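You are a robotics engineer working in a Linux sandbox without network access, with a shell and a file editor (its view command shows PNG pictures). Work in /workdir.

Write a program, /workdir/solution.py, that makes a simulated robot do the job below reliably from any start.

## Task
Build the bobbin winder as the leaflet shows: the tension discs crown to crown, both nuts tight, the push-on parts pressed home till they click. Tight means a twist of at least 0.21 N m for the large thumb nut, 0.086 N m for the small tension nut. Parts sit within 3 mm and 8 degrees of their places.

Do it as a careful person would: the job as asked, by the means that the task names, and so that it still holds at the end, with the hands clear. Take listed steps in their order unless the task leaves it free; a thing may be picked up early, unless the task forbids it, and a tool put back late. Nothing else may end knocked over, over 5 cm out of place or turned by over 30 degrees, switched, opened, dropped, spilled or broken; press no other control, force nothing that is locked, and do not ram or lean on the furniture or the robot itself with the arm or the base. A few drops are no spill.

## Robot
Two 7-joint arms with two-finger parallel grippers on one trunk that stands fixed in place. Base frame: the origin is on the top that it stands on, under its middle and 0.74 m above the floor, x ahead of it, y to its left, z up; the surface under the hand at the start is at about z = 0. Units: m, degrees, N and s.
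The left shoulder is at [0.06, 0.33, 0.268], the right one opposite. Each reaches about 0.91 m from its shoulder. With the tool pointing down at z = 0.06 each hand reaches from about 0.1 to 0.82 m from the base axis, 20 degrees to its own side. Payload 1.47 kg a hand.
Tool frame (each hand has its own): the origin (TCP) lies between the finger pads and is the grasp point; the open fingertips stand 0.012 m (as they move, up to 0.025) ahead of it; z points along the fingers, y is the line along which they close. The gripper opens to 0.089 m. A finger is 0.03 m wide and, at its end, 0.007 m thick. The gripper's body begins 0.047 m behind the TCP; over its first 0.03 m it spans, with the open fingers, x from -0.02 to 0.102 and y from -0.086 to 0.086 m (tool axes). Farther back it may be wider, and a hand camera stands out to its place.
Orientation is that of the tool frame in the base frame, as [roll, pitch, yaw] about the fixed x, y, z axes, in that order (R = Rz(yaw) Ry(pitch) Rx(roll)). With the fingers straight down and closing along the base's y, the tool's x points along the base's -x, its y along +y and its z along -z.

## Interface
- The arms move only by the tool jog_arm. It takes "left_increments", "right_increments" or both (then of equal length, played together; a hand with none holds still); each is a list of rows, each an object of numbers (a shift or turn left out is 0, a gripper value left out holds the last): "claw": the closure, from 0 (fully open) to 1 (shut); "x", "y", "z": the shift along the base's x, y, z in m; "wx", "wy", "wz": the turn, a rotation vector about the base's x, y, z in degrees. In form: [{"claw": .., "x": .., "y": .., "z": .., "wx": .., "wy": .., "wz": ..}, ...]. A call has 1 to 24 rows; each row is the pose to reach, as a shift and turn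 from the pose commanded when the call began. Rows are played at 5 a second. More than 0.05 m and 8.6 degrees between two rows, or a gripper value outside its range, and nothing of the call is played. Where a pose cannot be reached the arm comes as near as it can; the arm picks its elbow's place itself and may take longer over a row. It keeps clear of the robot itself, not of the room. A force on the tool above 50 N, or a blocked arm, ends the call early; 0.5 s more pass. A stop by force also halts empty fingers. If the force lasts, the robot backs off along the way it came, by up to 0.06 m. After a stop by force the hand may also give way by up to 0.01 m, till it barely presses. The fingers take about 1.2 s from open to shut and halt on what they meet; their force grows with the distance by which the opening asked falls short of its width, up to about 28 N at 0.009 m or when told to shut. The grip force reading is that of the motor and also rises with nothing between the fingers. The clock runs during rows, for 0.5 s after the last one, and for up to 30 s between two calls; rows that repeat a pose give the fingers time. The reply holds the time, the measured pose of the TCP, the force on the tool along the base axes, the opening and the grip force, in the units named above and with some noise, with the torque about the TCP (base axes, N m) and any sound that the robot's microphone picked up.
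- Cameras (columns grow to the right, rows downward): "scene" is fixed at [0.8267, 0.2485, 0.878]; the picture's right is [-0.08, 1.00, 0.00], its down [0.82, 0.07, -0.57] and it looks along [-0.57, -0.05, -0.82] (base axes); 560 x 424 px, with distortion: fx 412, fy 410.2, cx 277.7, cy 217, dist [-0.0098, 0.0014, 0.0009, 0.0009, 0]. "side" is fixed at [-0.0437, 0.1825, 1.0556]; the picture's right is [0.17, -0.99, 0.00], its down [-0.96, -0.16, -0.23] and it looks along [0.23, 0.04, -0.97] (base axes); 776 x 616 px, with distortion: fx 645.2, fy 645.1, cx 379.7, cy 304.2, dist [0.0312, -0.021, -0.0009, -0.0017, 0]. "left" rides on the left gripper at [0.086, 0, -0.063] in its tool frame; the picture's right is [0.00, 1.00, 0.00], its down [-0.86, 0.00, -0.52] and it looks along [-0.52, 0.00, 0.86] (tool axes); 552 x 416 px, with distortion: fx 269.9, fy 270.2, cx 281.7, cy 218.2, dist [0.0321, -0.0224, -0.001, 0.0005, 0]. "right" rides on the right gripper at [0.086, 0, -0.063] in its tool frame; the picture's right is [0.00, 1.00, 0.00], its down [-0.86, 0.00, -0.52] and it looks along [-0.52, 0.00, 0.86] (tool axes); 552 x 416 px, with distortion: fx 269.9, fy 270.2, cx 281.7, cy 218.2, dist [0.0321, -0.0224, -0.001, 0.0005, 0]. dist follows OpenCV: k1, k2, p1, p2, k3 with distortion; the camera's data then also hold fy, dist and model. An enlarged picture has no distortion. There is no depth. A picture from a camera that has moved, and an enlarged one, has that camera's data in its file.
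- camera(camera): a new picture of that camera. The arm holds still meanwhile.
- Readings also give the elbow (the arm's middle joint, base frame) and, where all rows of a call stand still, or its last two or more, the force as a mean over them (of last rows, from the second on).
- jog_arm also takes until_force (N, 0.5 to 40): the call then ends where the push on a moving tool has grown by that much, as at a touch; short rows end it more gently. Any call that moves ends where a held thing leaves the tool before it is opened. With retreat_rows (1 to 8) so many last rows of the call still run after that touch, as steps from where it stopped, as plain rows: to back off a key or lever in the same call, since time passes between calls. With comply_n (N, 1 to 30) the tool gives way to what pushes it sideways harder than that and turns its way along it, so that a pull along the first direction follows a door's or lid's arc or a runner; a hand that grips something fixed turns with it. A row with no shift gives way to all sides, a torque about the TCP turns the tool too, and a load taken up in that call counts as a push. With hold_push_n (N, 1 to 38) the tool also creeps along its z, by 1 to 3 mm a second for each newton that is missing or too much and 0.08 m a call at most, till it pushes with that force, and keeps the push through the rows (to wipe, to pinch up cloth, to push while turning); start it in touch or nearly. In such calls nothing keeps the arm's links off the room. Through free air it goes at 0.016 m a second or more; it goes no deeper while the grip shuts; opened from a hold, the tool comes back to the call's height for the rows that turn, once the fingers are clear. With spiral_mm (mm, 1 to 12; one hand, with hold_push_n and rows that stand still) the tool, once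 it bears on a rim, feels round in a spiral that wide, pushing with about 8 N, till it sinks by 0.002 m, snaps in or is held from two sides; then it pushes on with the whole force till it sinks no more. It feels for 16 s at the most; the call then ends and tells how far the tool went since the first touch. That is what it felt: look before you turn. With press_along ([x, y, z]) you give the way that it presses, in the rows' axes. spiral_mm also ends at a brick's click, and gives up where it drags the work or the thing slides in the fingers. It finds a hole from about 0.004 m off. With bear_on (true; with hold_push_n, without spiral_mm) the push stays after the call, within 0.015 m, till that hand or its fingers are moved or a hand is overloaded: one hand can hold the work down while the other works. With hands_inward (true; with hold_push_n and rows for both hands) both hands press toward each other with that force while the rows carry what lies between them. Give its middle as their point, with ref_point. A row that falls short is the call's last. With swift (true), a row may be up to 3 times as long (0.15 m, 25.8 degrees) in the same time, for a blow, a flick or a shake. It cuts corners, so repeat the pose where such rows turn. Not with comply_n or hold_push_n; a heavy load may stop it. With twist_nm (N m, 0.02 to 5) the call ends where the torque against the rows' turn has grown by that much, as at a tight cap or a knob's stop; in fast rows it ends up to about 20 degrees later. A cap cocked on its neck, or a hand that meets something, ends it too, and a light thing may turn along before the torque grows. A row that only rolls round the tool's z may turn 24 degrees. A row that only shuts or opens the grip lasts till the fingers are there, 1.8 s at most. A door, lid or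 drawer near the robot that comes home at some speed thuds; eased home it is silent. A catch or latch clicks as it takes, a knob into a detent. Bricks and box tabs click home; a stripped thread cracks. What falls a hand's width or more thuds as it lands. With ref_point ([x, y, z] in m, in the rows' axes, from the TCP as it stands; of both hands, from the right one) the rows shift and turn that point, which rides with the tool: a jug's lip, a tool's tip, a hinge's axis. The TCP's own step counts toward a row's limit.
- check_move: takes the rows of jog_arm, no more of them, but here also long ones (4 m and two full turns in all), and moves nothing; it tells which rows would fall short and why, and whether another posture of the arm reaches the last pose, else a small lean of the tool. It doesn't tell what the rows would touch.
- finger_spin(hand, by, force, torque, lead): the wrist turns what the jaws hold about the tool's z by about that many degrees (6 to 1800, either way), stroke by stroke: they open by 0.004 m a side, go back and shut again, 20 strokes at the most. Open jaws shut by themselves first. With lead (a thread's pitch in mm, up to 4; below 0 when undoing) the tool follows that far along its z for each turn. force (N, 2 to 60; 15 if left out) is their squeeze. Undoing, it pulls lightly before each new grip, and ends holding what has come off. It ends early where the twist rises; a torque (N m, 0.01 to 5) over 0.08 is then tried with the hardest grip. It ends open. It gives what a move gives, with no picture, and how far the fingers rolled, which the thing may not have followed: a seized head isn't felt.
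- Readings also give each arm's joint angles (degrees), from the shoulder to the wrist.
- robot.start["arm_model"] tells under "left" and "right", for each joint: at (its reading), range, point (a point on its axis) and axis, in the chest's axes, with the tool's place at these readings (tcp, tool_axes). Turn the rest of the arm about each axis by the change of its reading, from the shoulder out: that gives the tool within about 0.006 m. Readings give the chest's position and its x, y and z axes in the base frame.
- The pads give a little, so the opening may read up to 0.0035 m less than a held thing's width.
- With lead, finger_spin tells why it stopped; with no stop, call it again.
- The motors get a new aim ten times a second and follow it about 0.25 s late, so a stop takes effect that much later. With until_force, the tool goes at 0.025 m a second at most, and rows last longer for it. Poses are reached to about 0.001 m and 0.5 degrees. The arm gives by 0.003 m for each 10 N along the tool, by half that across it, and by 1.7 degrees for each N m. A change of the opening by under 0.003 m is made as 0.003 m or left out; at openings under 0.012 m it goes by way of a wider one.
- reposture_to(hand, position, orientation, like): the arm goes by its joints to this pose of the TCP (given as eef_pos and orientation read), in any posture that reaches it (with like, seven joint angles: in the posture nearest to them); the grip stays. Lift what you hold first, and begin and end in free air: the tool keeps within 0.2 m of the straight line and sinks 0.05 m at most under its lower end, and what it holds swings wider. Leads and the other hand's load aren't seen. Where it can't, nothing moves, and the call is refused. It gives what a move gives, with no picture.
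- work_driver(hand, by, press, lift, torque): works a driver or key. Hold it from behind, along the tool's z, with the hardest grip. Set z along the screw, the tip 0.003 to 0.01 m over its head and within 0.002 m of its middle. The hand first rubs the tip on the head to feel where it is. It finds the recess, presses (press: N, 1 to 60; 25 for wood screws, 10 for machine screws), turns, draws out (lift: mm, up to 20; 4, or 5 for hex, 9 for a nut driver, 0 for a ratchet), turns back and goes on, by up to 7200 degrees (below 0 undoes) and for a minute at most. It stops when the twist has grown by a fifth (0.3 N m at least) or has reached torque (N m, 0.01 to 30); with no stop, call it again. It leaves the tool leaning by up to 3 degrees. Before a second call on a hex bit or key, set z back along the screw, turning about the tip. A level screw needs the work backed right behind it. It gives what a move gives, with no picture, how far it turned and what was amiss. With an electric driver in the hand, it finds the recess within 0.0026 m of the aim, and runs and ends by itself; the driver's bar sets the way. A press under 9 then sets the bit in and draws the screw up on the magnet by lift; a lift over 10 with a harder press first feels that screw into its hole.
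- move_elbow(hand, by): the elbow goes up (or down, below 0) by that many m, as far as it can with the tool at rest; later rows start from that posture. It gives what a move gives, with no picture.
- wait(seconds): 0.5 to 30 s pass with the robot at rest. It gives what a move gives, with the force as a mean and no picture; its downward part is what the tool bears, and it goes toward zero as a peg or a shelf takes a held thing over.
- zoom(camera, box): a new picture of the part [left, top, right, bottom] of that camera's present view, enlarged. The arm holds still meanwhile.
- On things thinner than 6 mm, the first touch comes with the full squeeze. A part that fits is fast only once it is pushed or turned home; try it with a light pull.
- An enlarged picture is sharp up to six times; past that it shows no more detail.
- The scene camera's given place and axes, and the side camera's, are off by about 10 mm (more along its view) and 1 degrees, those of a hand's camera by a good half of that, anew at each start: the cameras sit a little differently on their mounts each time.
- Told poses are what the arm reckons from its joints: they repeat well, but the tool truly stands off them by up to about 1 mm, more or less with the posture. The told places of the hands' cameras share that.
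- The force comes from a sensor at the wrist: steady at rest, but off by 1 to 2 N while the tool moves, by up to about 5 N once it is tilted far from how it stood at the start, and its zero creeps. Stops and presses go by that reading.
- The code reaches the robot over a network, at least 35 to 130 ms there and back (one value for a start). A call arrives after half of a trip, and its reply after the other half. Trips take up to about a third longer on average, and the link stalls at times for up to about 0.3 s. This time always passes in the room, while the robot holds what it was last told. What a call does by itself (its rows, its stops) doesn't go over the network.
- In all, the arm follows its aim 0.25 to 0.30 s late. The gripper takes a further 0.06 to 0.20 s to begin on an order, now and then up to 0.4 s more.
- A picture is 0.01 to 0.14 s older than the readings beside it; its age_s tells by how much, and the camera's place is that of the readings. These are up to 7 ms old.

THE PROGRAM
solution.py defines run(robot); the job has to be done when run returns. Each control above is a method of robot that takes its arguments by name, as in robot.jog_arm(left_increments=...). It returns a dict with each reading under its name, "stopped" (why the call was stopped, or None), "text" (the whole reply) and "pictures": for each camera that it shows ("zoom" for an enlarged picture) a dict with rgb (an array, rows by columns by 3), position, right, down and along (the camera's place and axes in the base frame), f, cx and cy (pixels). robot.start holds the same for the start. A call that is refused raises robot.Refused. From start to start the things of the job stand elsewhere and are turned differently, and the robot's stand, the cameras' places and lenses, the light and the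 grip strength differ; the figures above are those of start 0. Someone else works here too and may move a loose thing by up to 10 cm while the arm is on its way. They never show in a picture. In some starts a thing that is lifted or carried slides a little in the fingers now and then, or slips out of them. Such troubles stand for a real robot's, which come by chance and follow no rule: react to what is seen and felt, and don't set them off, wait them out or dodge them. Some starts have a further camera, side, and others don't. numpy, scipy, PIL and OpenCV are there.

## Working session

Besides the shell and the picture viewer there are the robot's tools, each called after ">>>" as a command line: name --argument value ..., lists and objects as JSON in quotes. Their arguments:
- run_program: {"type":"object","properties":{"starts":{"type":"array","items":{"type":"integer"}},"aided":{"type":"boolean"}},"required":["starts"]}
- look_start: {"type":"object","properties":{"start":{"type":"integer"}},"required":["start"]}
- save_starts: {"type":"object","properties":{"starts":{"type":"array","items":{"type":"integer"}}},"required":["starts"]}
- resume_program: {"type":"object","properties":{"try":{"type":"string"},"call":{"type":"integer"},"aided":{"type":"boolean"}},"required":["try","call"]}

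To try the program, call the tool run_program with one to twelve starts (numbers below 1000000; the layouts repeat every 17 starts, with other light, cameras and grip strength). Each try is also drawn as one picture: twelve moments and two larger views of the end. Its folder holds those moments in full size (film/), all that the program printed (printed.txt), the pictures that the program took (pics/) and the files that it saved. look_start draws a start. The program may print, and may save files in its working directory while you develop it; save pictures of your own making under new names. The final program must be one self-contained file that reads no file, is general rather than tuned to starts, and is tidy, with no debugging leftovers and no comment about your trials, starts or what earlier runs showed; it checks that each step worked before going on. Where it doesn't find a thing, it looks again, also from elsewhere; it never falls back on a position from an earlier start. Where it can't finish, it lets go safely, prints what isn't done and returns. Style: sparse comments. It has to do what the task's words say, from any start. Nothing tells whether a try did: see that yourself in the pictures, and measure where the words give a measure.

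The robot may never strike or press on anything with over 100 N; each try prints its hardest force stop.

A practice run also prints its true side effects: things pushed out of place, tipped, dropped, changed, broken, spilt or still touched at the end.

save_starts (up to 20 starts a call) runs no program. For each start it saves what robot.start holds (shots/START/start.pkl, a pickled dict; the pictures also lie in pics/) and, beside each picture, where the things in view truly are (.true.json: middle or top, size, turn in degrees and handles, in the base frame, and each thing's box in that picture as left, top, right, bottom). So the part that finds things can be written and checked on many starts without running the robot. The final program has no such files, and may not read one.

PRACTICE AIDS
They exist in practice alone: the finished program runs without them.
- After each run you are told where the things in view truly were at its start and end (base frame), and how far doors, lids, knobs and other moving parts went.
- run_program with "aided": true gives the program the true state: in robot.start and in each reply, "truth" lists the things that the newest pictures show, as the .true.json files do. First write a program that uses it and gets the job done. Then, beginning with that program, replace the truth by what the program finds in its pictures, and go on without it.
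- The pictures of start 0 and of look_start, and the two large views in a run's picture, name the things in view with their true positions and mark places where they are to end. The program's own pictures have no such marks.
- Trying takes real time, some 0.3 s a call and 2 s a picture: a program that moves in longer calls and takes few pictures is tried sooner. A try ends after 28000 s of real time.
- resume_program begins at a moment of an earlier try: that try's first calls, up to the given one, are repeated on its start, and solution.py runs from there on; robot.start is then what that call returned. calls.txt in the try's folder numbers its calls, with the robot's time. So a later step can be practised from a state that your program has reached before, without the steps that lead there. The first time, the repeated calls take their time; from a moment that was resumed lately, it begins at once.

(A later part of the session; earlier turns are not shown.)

```bash
cd /workdir && ls -la . src dev && wc -l src/*.py
```

```text
.:
total 144
drwxr-xr-x  9 agent agent  4096 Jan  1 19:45 .
drwxr-xr-x 22 root  root   4096 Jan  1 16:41 ..
-rwxr-xr-x  1 agent agent   170 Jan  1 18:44 build.sh
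drwxr-xr-x  3 agent agent  4096 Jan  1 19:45 dev
-rw-r--r--  1 agent agent  2414 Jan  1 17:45 kin0.py
-rw-r--r--  1 agent agent  2007 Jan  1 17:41 lib0.py
drwxr-xr-x  2 agent agent  4096 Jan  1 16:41 pics
drwxr-xr-x 25 agent agent  4096 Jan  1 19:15 runs
-rw-r--r--  1 agent agent   632 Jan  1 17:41 sheet.py
drwxr-xr-x 19 agent agent  4096 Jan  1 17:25 shots
-rw-r--r--  1 agent agent 87393 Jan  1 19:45 solution.py
drwxr-xr-x  2 agent agent  4096 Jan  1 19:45 src
drwxr-xr-x  3 agent agent  4096 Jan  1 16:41 start0
drwxr-xr-x  2 agent agent  4096 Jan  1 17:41 v

dev:
total 260
drwxr-xr-x 3 agent agent  4096 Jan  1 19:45 .
drwxr-xr-x 9 agent agent  4096 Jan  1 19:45 ..
-rw-r--r-- 1 agent agent  1424 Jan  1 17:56 armfit.py
-rw-r--r-- 1 agent agent  1823 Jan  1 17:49 ba.py
-rw-r--r-- 1 agent agent   340 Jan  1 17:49 ba0.pkl
-rw-r--r-- 1 agent agent  1007 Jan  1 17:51 ba2.pkl
-rw-r--r-- 1 agent agent  1866 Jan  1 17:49 ba2.py
drwxr-xr-x 2 agent agent  4096 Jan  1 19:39 data
-rw-r--r-- 1 agent agent   902 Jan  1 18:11 load.py
-rw-r--r-- 1 agent agent  2001 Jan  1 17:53 mast.py
-rw-r--r-- 1 agent agent  5008 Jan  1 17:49 meas.py
-rw-r--r-- 1 agent agent   371 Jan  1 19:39 mkdata.py
-rw-r--r-- 1 agent agent  4017 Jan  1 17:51 parts_meas.py
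-rw-r--r-- 1 agent agent  2876 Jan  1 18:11 plates.pkl
-rw-r--r-- 1 agent agent 63853 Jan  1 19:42 rec0.pkl
-rw-r--r-- 1 agent agent 53894 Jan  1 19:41 rec1.pkl
-rw-r--r-- 1 agent agent  1298 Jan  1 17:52 rect.py
-rw-r--r-- 1 agent agent  1544 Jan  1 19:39 rv.py
-rw-r--r-- 1 agent agent   705 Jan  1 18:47 show_scan.py
-rw-r--r-- 1 agent agent   961 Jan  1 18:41 t_arm.py
-rw-r--r-- 1 agent agent   617 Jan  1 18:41 t_arm2.py
-rw-r--r-- 1 agent agent  1162 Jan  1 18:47 t_cal.py
-rw-r--r-- 1 agent agent   884 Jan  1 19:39 t_crops.py
-rw-r--r-- 1 agent agent   835 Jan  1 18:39 t_lay.py
-rw-r--r-- 1 agent agent  1168 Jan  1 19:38 t_park.py
-rw-r--r-- 1 agent agent  1809 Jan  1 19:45 t_plan.py
-rw-r--r-- 1 agent agent   434 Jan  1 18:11 t_plate.py
-rw-r--r-- 1 agent agent   911 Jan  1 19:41 t_rec.py
-rw-r--r-- 1 agent agent   917 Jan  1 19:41 t_rec2.py
-rw-r--r-- 1 agent agent   867 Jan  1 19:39 t_seeds.py
-rw-r--r-- 1 agent agent  1583 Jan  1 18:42 t_slab.py
-rw-r--r-- 1 agent agent  1485 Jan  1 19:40 t_tint.py
-rw-r--r-- 1 agent agent  2936 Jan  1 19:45 trace.py
-rw-r--r-- 1 agent agent   601 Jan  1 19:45 x_job.py
-rw-r--r-- 1 agent agent  1868 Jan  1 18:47 x_pose.py
-rw-r--r-- 1 agent agent  1396 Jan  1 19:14 x_survey.py

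src:
total 100
drwxr-xr-x 2 agent agent  4096 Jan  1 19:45 .
drwxr-xr-x 9 agent agent  4096 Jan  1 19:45 ..
-rw-r--r-- 1 agent agent  1581 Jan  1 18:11 00_head.py
-rw-r--r-- 1 agent agent 17623 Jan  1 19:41 10_vision.py
-rw-r--r-- 1 agent agent 20424 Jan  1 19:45 20_arm.py
-rw-r--r-- 1 agent agent  6792 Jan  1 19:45 30_kit.py
-rw-r--r-- 1 agent agent 10963 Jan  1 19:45 40_find.py
-rw-r--r-- 1 agent agent 10812 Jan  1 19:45 45_parts.py
-rw-r--r-- 1 agent agent 15661 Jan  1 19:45 50_job.py
   70 src/00_head.py
  321 src/10_vision.py
  375 src/20_arm.py
  121 src/30_kit.py
  195 src/40_find.py
  206 src/45_parts.py
  283 src/50_job.py
 1571 total
```

```bash
cd /workdir && cat src/00_head.py src/10_vision.py
```

```text
"""Builds the hand bobbin winder. Lengths are in mm, angles in degrees, poses are 4x4 frames."""
from collections import namedtuple

import cv2
import numpy as np
from scipy.optimize import linear_sum_assignment
from scipy.spatial.transform import Rotation

X, Y, Z = np.eye(3)


class Trouble(Exception):
    """A step did not work out."""


class Dropped(Trouble):
    """The part is no longer between the fingers."""


def frame(at=(0, 0, 0), turn=(0, 0, 0)):
    pose = np.eye(4)
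    pose[:3, :3] = Rotation.from_rotvec(np.array(turn, float), degrees=True).as_matrix()
    pose[:3, 3] = at
    return pose


def moved(pose, shift):
    return frame(shift) @ pose


def apply(pose, points):
    return np.asarray(points, float) @ pose[:3, :3].T + pose[:3, 3]


def inverse(pose):
    return np.linalg.inv(pose)


def place_of(pose):
    return pose[..., :3, 3]


def axis_of(pose):
    return pose[..., :3, 2]


def norm(vectors):
    return np.linalg.norm(vectors, axis=-1)


def unit(vectors):
    return vectors / (norm(vectors)[..., None] + 1e-12)


def turn_between(start, end):
    return Rotation.from_matrix(end[:3, :3] @ start[:3, :3].T).as_rotvec(degrees=True)


def angle_between(a, b):
    return np.degrees(np.arctan2(norm(np.cross(a, b)), np.dot(a, b)))


def heading(vector):
    return np.degrees(np.arctan2(vector[1], vector[0]))


def pointing(at, axis):
    """The frame at a place whose z is brought onto an axis by the shortest turn."""
    pivot = np.cross(Z, axis)
    return frame(at, (unit(pivot) if norm(pivot) > 1e-9 else X) * angle_between(Z, axis))


# ---------------------------------------------------------------- seeing

CAMERA_AT = np.array([86.0, 0, -63])
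CAMERA = frame(CAMERA_AT, -31.15 * Y) @ frame(turn=90 * Z)
FINGER_HALF_WIDTH = 15


def tip_reach(width):
    """How far the fingertips stand ahead of the TCP at this opening."""
    return np.sqrt(55 ** 2 - (width / 2 - 9) ** 2) - 29.7


class Solid:
    """A body of revolution, given by its outline in (radius, height), counterclockwise."""
    GRAIN = 0.1

    def __init__(self, outline):
        self.outline = np.array(outline, float)
        self.radius, self.height = self.outline.max(0)
        self.sides = np.roll(self.outline, -1, 0) - self.outline
        self.normals = unit(self.sides[:, ::-1] * [1, -1])
        mask = np.zeros((int(self.height / self.GRAIN) + 9, int(self.radius / self.GRAIN) + 5), np.uint8)
        cv2.fillPoly(mask, [np.round(self.outline / self.GRAIN + [0, 4]).astype(np.int32)], 1)
        self.mask = cv2.erode(mask, np.ones((3, 3), np.uint8)) > 0
        self.middle = (np.average(rows, weights=columns) - 4) * self.GRAIN * Z
        self.traced, self.stances = {}, self.find_stances()

    def find_stances(self):
        """The poses in which the body rests on a level, with its middle over the origin."""
        hull = cv2.convexHull(np.vstack([self.outline, self.outline * [-1, 1]]).astype(np.float32))[:, 0]
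        found = []
        for a, b in zip(hull - self.middle[::2], np.roll(hull, -1, 0) - self.middle[::2]):
            along = unit(b - a)
            down = a - along * (a @ along)
            if down[0] > -1e-3 and -(a @ along) > 1 < b @ along and norm(b - a) > 0.3 * norm(down):
                tilt = np.degrees(np.arctan2(abs(down[0]), -down[1]))
                found.append(frame(norm(down) * Z, tilt * Y) @ frame(-self.middle))
        return sorted(found, key=lambda pose: -pose[2, 2])

    def edges(self, eye):
        """Points, tangents and lengths of the rims and silhouettes that face an eye."""
        sight = eye - self.middle
        key = (int(angle_between(sight, Z) / 1.5), round(8 * np.log(norm(sight))))
        if key not in self.traced:
            slope = np.radians(1.5 * key[0] + 0.75)
            self.traced[key] = self.trace(self.middle + np.exp(key[1] / 8) * (np.sin(slope) * X + np.cos(slope) * Z))
        points, tangents, weights = self.traced[key]
        toward = unit(sight * [1, 1, 0] + 1e-6 * X)
        axes = np.array([toward, [-toward[1], toward[0], 0], Z])
        return points @ axes, tangents @ axes, weights

    def trace(self, eye):
        found = []
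        for i, (r, z) in enumerate(self.outline):
            before, after, side = self.normals[i - 1], self.normals[i], self.sides[i]
            if r > 0.1:
                count = int(np.clip(4 * r, 24, 96))
                angles = np.arange(count) * 2 * np.pi / count
                out = np.c_[np.cos(angles), np.sin(angles), 0 * angles]
                rim = r * out + z * Z
                front = [((eye - rim) * (n[0] * out + n[1] * Z)).sum(1) > 0 for n in (before, after)]
                crease = 0.4 * (before @ after < 0.85)
                weight = (front[0] != front[1]) + crease * (front[0] & front[1])
                found.append((rim, np.cross(Z, out), weight * 2 * np.pi * r / count))
            cosine = (after[0] * r + after[1] * (z - eye[2])) / (after[0] * np.hypot(*eye[:2]) + 1e-9)
            if abs(cosine) < 1 and r + side[0] / 2 > 0.1:
                count = int(norm(side) / 1.5) + 1
                line = self.outline[i] + (np.arange(count)[:, None] + 0.5) / count * side
                for angle in np.arctan2(eye[1], eye[0]) + np.arccos(cosine) * np.array([-1, 1]):
                    plane = np.array([[np.cos(angle), np.sin(angle), 0], Z])
                    found.append((line @ plane, np.tile(unit(side) @ plane, (count, 1)),
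                                  np.full(count, norm(side) / count)))
        points, tangents, weights = (np.concatenate(part) for part in zip(*found))
        keep = np.flatnonzero(weights > 0)
        keep = keep[~self.blocks(points[keep], eye)]
        return points[keep], tangents[keep], weights[keep]

    def blocks(self, points, eye):
        """Whether the body lies between each point and the eye."""
        rays = unit(eye - points)
        nearest = ((self.height / 2 * Z - points) * rays).sum(1)
        span = np.hypot(self.radius, self.height / 2)
        first = np.maximum(nearest - span, 0.4)
        steps = first[:, None] + np.maximum(nearest + span - first, 0)[:, None] * np.linspace(0, 1, 80)
        x, y, z = (points.T[..., None] + rays.T[..., None] * steps) / self.GRAIN
        rows = np.clip(z + 4.5, 0, self.mask.shape[0] - 1).astype(int)
        columns = np.minimum(np.sqrt(x * x + y * y) + 0.5, self.mask.shape[1] - 1).astype(int)
        return self.mask[rows, columns].any(1)


class Slab:
    """A flat board, with its origin in the middle of its top."""
    radius = 0

    def __init__(self, length, width, height):
        self.half, self.height = np.array([length, width, 0]) / 2, height

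    def edges(self, eye):
        found = []
        for out, along in ((X, Y), (-X, Y), (Y, X), (-Y, X)):
            line = out * self.half + np.linspace(-0.92, 0.92, 40)[:, None] * along * self.half
            facing, length = (eye - line[0]) @ out > 0, along @ self.half / 40
            found.append((line, np.tile(along, (40, 1)), np.full(40, length * (0.3 if facing else 1))))
            if facing:
                found.append((line - self.height * Z, np.tile(along, (40, 1)), np.full(40, length / 2)))
        return [np.concatenate(part) for part in zip(*found)]

    def blocks(self, points, eye):
        return np.zeros(len(points), bool)


class View:
    """A pinhole picture; of a hand camera also with the tool's pose and opening."""

    def __init__(self, picture, mount=np.eye(4), tool=None, width=None):
        self.rgb = np.asarray(picture['rgb'], np.float32)
        self.smooth = cv2.GaussianBlur(self.rgb, (0, 0), 0.9)
        self.f, self.centre = picture['f'], np.array([picture['cx'], picture['cy']])
        self.size = np.array(self.rgb.shape[1::-1])
        self.told = frame(1000 * np.asarray(picture['position']))
        axes = np.c_[picture['right'], picture['down'], picture['along']]
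        self.told[:3, :3] = Rotation.from_matrix(axes).as_matrix()
        self.tool, self.width, self.maps = tool, width, None
        if tool is not None:
            self.tool = frame(place_of(tool))
            self.tool[:3, :3] = self.told[:3, :3] @ CAMERA[:3, :3].T
            self.told = self.tool @ CAMERA
        self.set_mount(mount)

    def set_mount(self, mount):
        self.pose = self.told @ mount
        self.eye, self.back = place_of(self.pose), inverse(self.pose)

    def pixels(self, local):
        return local[..., :2] / np.maximum(local[..., 2:], 1) * self.f + self.centre

    def project(self, points):
        return self.pixels(apply(self.back, points))

    def on_level(self, pixel, z):
        ray = self.pose[:3, :3] @ np.r_[(pixel - self.centre) / self.f, 1]
        return self.eye + ray * (z - self.eye[2]) / min(ray[2], -1e-3)

    def scale_at(self, point):
        return self.f / apply(self.back, point)[2]

    def shows(self, points, margin=0):
        """Whether the points lie in the picture and not behind the camera's own fingers."""
        pixels = self.project(points)
        shown = ((pixels > 3 - margin) & (pixels < self.size - 4 + margin)).all(-1)
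        if self.tool is not None:
            rays = apply(inverse(self.tool), points) - CAMERA_AT
            for x in np.linspace(-1, 1, 3) * FINGER_HALF_WIDTH:
                share = (x - CAMERA_AT[0]) / np.minimum(rays[..., 0], -1e-6)
                at = CAMERA_AT + share[..., None] * rays
                shown &= ~((share < 1) & (abs(at[..., 1]) > self.width / 2 + 1.5)
                           & (abs(at[..., 1]) < self.width / 2 + 14 + np.maximum(-at[..., 2], 0))
                           & (at[..., 2] < tip_reach(self.width) + 1))
        return shown

    def sample(self, pixels):
        grid = pixels.reshape(len(pixels), -1, 2).astype(np.float32)
        colours = cv2.remap(self.smooth, grid[..., 0], grid[..., 1], cv2.INTER_CUBIC, borderMode=cv2.BORDER_REPLICATE)
        return np.maximum(colours, 0).reshape(*pixels.shape[:-1], 3)

    def edge_offsets(self, pixels, normals, reach):
        """Along each normal, the offset of the likeliest edge and how clear that edge is."""
        steps = np.arange(-reach - 1, reach + 1.01, 0.5)
        along = normals[:, ::-1] * [-1, 1]
        grid = (pixels[:, None, None] + steps[:, None, None] * normals[:, None, None]
                + np.array([-1.5, 0, 1.5])[:, None] * along[:, None, None])
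        colours = self.sample(grid).mean(2)
        slope = norm(colours[:, 2:] - colours[:, :-2]) / (colours.mean((1, 2))[:, None] + 20)
        peak = (slope[:, 1:-1] >= slope[:, 2:]) & (slope[:, 1:-1] > slope[:, :-2])
        steps = steps[2:-2]
        best = (np.sqrt(slope[:, 1:-1]) * peak * np.exp(-0.5 * (steps / (0.6 * reach)) ** 2)).argmax(1)
        rows = np.arange(len(pixels))
        a, b, c = (slope[rows, best + k] for k in range(3))
        offsets = steps[best] + 0.5 * np.clip(0.5 * (a - c) / np.minimum(a - 2 * b + c, -1e-9), -1, 1)
        return offsets, np.clip((b - 0.03) / 0.06, 0, 1) * peak[rows, best]

    def outline(self, solid, pose, others=(), margin=0):
        """The visible edges of a body: its own points, their pixels, normals and lengths."""
        points, tangents, weights = solid.edges(apply(inverse(pose), self.eye))
        world = apply(pose, points)
        keep = self.shows(world, margin)
        for other, other_pose in others:
            back = inverse(other_pose)
            keep[keep] = ~other.blocks(apply(back, world[keep]), apply(back, self.eye))
        pixels = self.project(world[keep])
        along = unit(self.project(apply(pose, points + 0.1 * tangents)[keep]) - pixels)
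        return points[keep], pixels, along[:, ::-1] * [-1, 1], weights[keep]

    def support(self, solid, pose, others=(), slack=0.25):
        """The share of a body's outline that lies on edges, and the outline's length."""
        _, pixels, normals, weights = self.outline(solid, pose, others)
        if len(pixels) < 8:
            return 0.0, 0.0
        reach = max(1.2, slack * self.scale_at(place_of(pose)))
        offsets, clear = self.edge_offsets(pixels, normals, np.ceil(2 * reach))
        return float((weights * clear) @ (abs(offsets) < reach) / weights.sum()), float(weights.sum())

    def edge_maps(self):
        """For eight directions, how clearly each pixel of a coarse copy lies on an edge."""
        if self.maps is None:
            shrink = min(1, 2.2 / self.scale_at(self.on_level(self.size / 2, 10)))
            small = cv2.GaussianBlur(cv2.resize(self.rgb, None, None, shrink, shrink, cv2.INTER_AREA), (0, 0), 0.7)
            dx, dy = (cv2.Sobel(np.log(small + 20), -1, *order, scale=1 / 8) for order in ((1, 0), (0, 1)))
            xx, xy, yy = (dx * dx).sum(2), (dx * dy).sum(2), (dy * dy).sum(2)
            floor, maps = 0.012 + 2 * np.median(np.sqrt(xx + yy)), []
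            for angle in np.arange(8) * np.pi / 4:
                along = (xx - yy) * np.cos(angle) + 2 * xy * np.sin(angle)
                energy = np.maximum(along - 0.4 * (xx + yy), 0).astype(np.float32)
                maps.append(np.pad(cv2.GaussianBlur(energy / (energy + floor ** 2), (0, 0), 0.8) - 0.3, 120))
            self.maps = shrink, np.array(maps, np.float32)
        return self.maps

    def slide(self, solid, pose, reach, others=()):
        """Slides a body on its level to where most of its outline lies on edges; returns that length and the pose."""
        shrink, maps = self.edge_maps()
        middle = apply(pose, solid.middle)
        span = int(min(reach * self.scale_at(middle) * shrink, 59))
        _, pixels, normals, weights = self.outline(solid, pose, others, margin=span / shrink)
        if len(pixels) < 8:
            return -np.inf, pose
        directions = np.round(np.arctan2(normals[:, 1], normals[:, 0]) * 8 / np.pi).astype(int) % 8
        columns, rows = np.round((pixels.T + 0.5) * shrink - 0.5).astype(int) + 120 - span
        windows = np.lib.stride_tricks.sliding_window_view(maps, (2 * span + 1,) * 2, (1, 2))
        scores = np.einsum('n,nij->ij', weights.astype(np.float32), windows[directions, rows, columns])
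        row, column = np.unravel_index(scores.argmax(), scores.shape)
        shift = (np.array([column, row]) - span) / shrink
        return float(scores.max()), moved(pose, self.on_level(self.project(middle) + shift, middle[2]) - middle)

    def colours_in(self, solid, pose):
        """A sample of the pixels inside a body's outline."""
        mask = np.zeros(self.rgb.shape[:2], np.uint8)
        cv2.fillConvexPoly(mask, cv2.convexHull(self.outline(solid, pose, margin=300)[1].astype(np.int32)), 1)
        return self.smooth[mask > 0][::7]

    def from_above(self, base, us, vs, z=0, hidden=None):
        """The picture laid onto a level, on a grid of a frame, and where the picture shows that level."""
        grid = apply(base, np.dstack([*np.meshgrid(us, vs), np.zeros((len(vs), len(us)))]))
        grid[..., 2] = z
        return self.sample(self.project(grid)), self.shows(grid) & (True if hidden is None else ~hidden(grid))


def fit(bodies, start, sigma, reaches, others=()):
    """Moves the parameters x till the outlines of bodies(x) = [(view, solid, pose), ...] lie on edges."""
    start, x = np.array(start, float), np.array(start, float)
    prior = np.diag(1 / np.array(sigma, float) ** 2)
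    for reach in reaches:
        matches, listed = [], bodies(x)
        for index, (view, solid, pose) in enumerate(listed):
            near = [(s, p) for v, s, p in listed if v is view and p is not pose] + list(others)
            near = [(s, p) for s, p in near if norm(place_of(p - pose)[:2]) < s.radius + solid.radius + s.height]
            points, pixels, normals, weights = view.outline(solid, pose, near)
            if len(points):
                scale = view.scale_at(place_of(pose))
                span = max(2.5, np.ceil(reach * scale))
                offsets, clear = view.edge_offsets(pixels, normals, span)
                matches.append((index, points, normals, pixels + normals * offsets[:, None],
                                weights * clear, np.full(len(points), span)))
        if not matches:
            break

        def misses(values):
            now = bodies(values)
            return np.concatenate([((now[i][0].project(apply(now[i][2], points)) - goal) * normals).sum(1)
                                   for i, points, normals, goal, _, _ in matches])

        weights, spans = (np.concatenate([match[k] for match in matches]) for k in (4, 5))
        miss = misses(x)
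        slopes = np.array([(misses(x + 1e-3 * e) - miss) / 1e-3 for e in np.eye(len(x))]).T
        step = np.zeros(len(x))
        for _ in range(8):
            trust = 2 * weights / spans ** 2 / (1 + ((miss + slopes @ step) / (0.35 * spans)) ** 2) ** 2
            step = -np.linalg.solve(slopes.T @ (slopes * trust[:, None]) + prior,
                                    slopes.T @ (trust * miss) + prior @ (x - start))
        x = x + step
    return x


def find_dark_slab(view, slab, z, hidden=None):
    """The contrast and pose of the best rectangle of this size that is darker than what lies round it."""
    middle, half = view.on_level(view.size / 2, z), 200
    grain = np.clip(1.5 / view.scale_at(middle), 1.5, 3.5)
    steps = np.arange(-half, half + 1) * grain
    image, shown = view.from_above(frame(middle), steps, steps, z, hidden)
    light = np.where(shown, np.log(image[..., :2].mean(2) + 8), np.nan).astype(np.float32)
    a, b = np.round(slab.half[:2] / grain).astype(int)
    best = (-1, None)
    for yaw in np.arange(0, 180, 2.0):
        warp = cv2.getRotationMatrix2D((half, half), yaw, 1)
        turned = cv2.warpAffine(light, warp, light.shape, borderValue=np.nan)
        score = 0
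        for axis, offset, length in ((1, a, (1, 2 * b)), (0, b, (2 * a, 1))):
            for side in (-1, 1):
                rise = np.roll(turned, -side * (offset + 4), axis) - np.roll(turned, -side * (offset - 2), axis)
                score = score + cv2.blur(np.nan_to_num(np.clip(rise, -0.2, 0.5)), length) * max(length)
        score = cv2.GaussianBlur(score / (2 * (a + b)), (0, 0), 1.5)
        row, column = np.unravel_index(score.argmax(), score.shape)
        if score[row, column] > best[0]:
            best = (float(score[row, column]), frame(middle, yaw * Z) @ frame((steps[column], steps[row], 0)))
    return best


def round_spots(view, size):
    """Pixels where edges of all directions gather within about size pixels; the strongest first."""
    light = np.log(view.smooth + 25)
    dx, dy = (cv2.Sobel(light, -1, *order, scale=1 / 8) for order in ((1, 0), (0, 1)))
    strength = np.sqrt((dx * dx + dy * dy).sum(2))
    floor = 2.5 * np.median(strength)
    gain = np.clip((strength - floor) / (floor + 0.02), 0, 1) / (strength ** 2 + 1e-9)
    xx, xy, yy = (cv2.GaussianBlur((a * b).sum(2) * gain, (0, 0), size) for a, b in ((dx, dx), (dx, dy), (dy, dy)))
    least = (xx + yy) / 2 - np.hypot((xx - yy) / 2, xy)
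    window = np.ones((int(2.5 * size) | 1,) * 2, np.uint8)
    rows, columns = np.nonzero((least == cv2.dilate(least, window)) & (least > 0.015))
    return np.c_[columns, rows][np.argsort(-least[rows, columns])]
```

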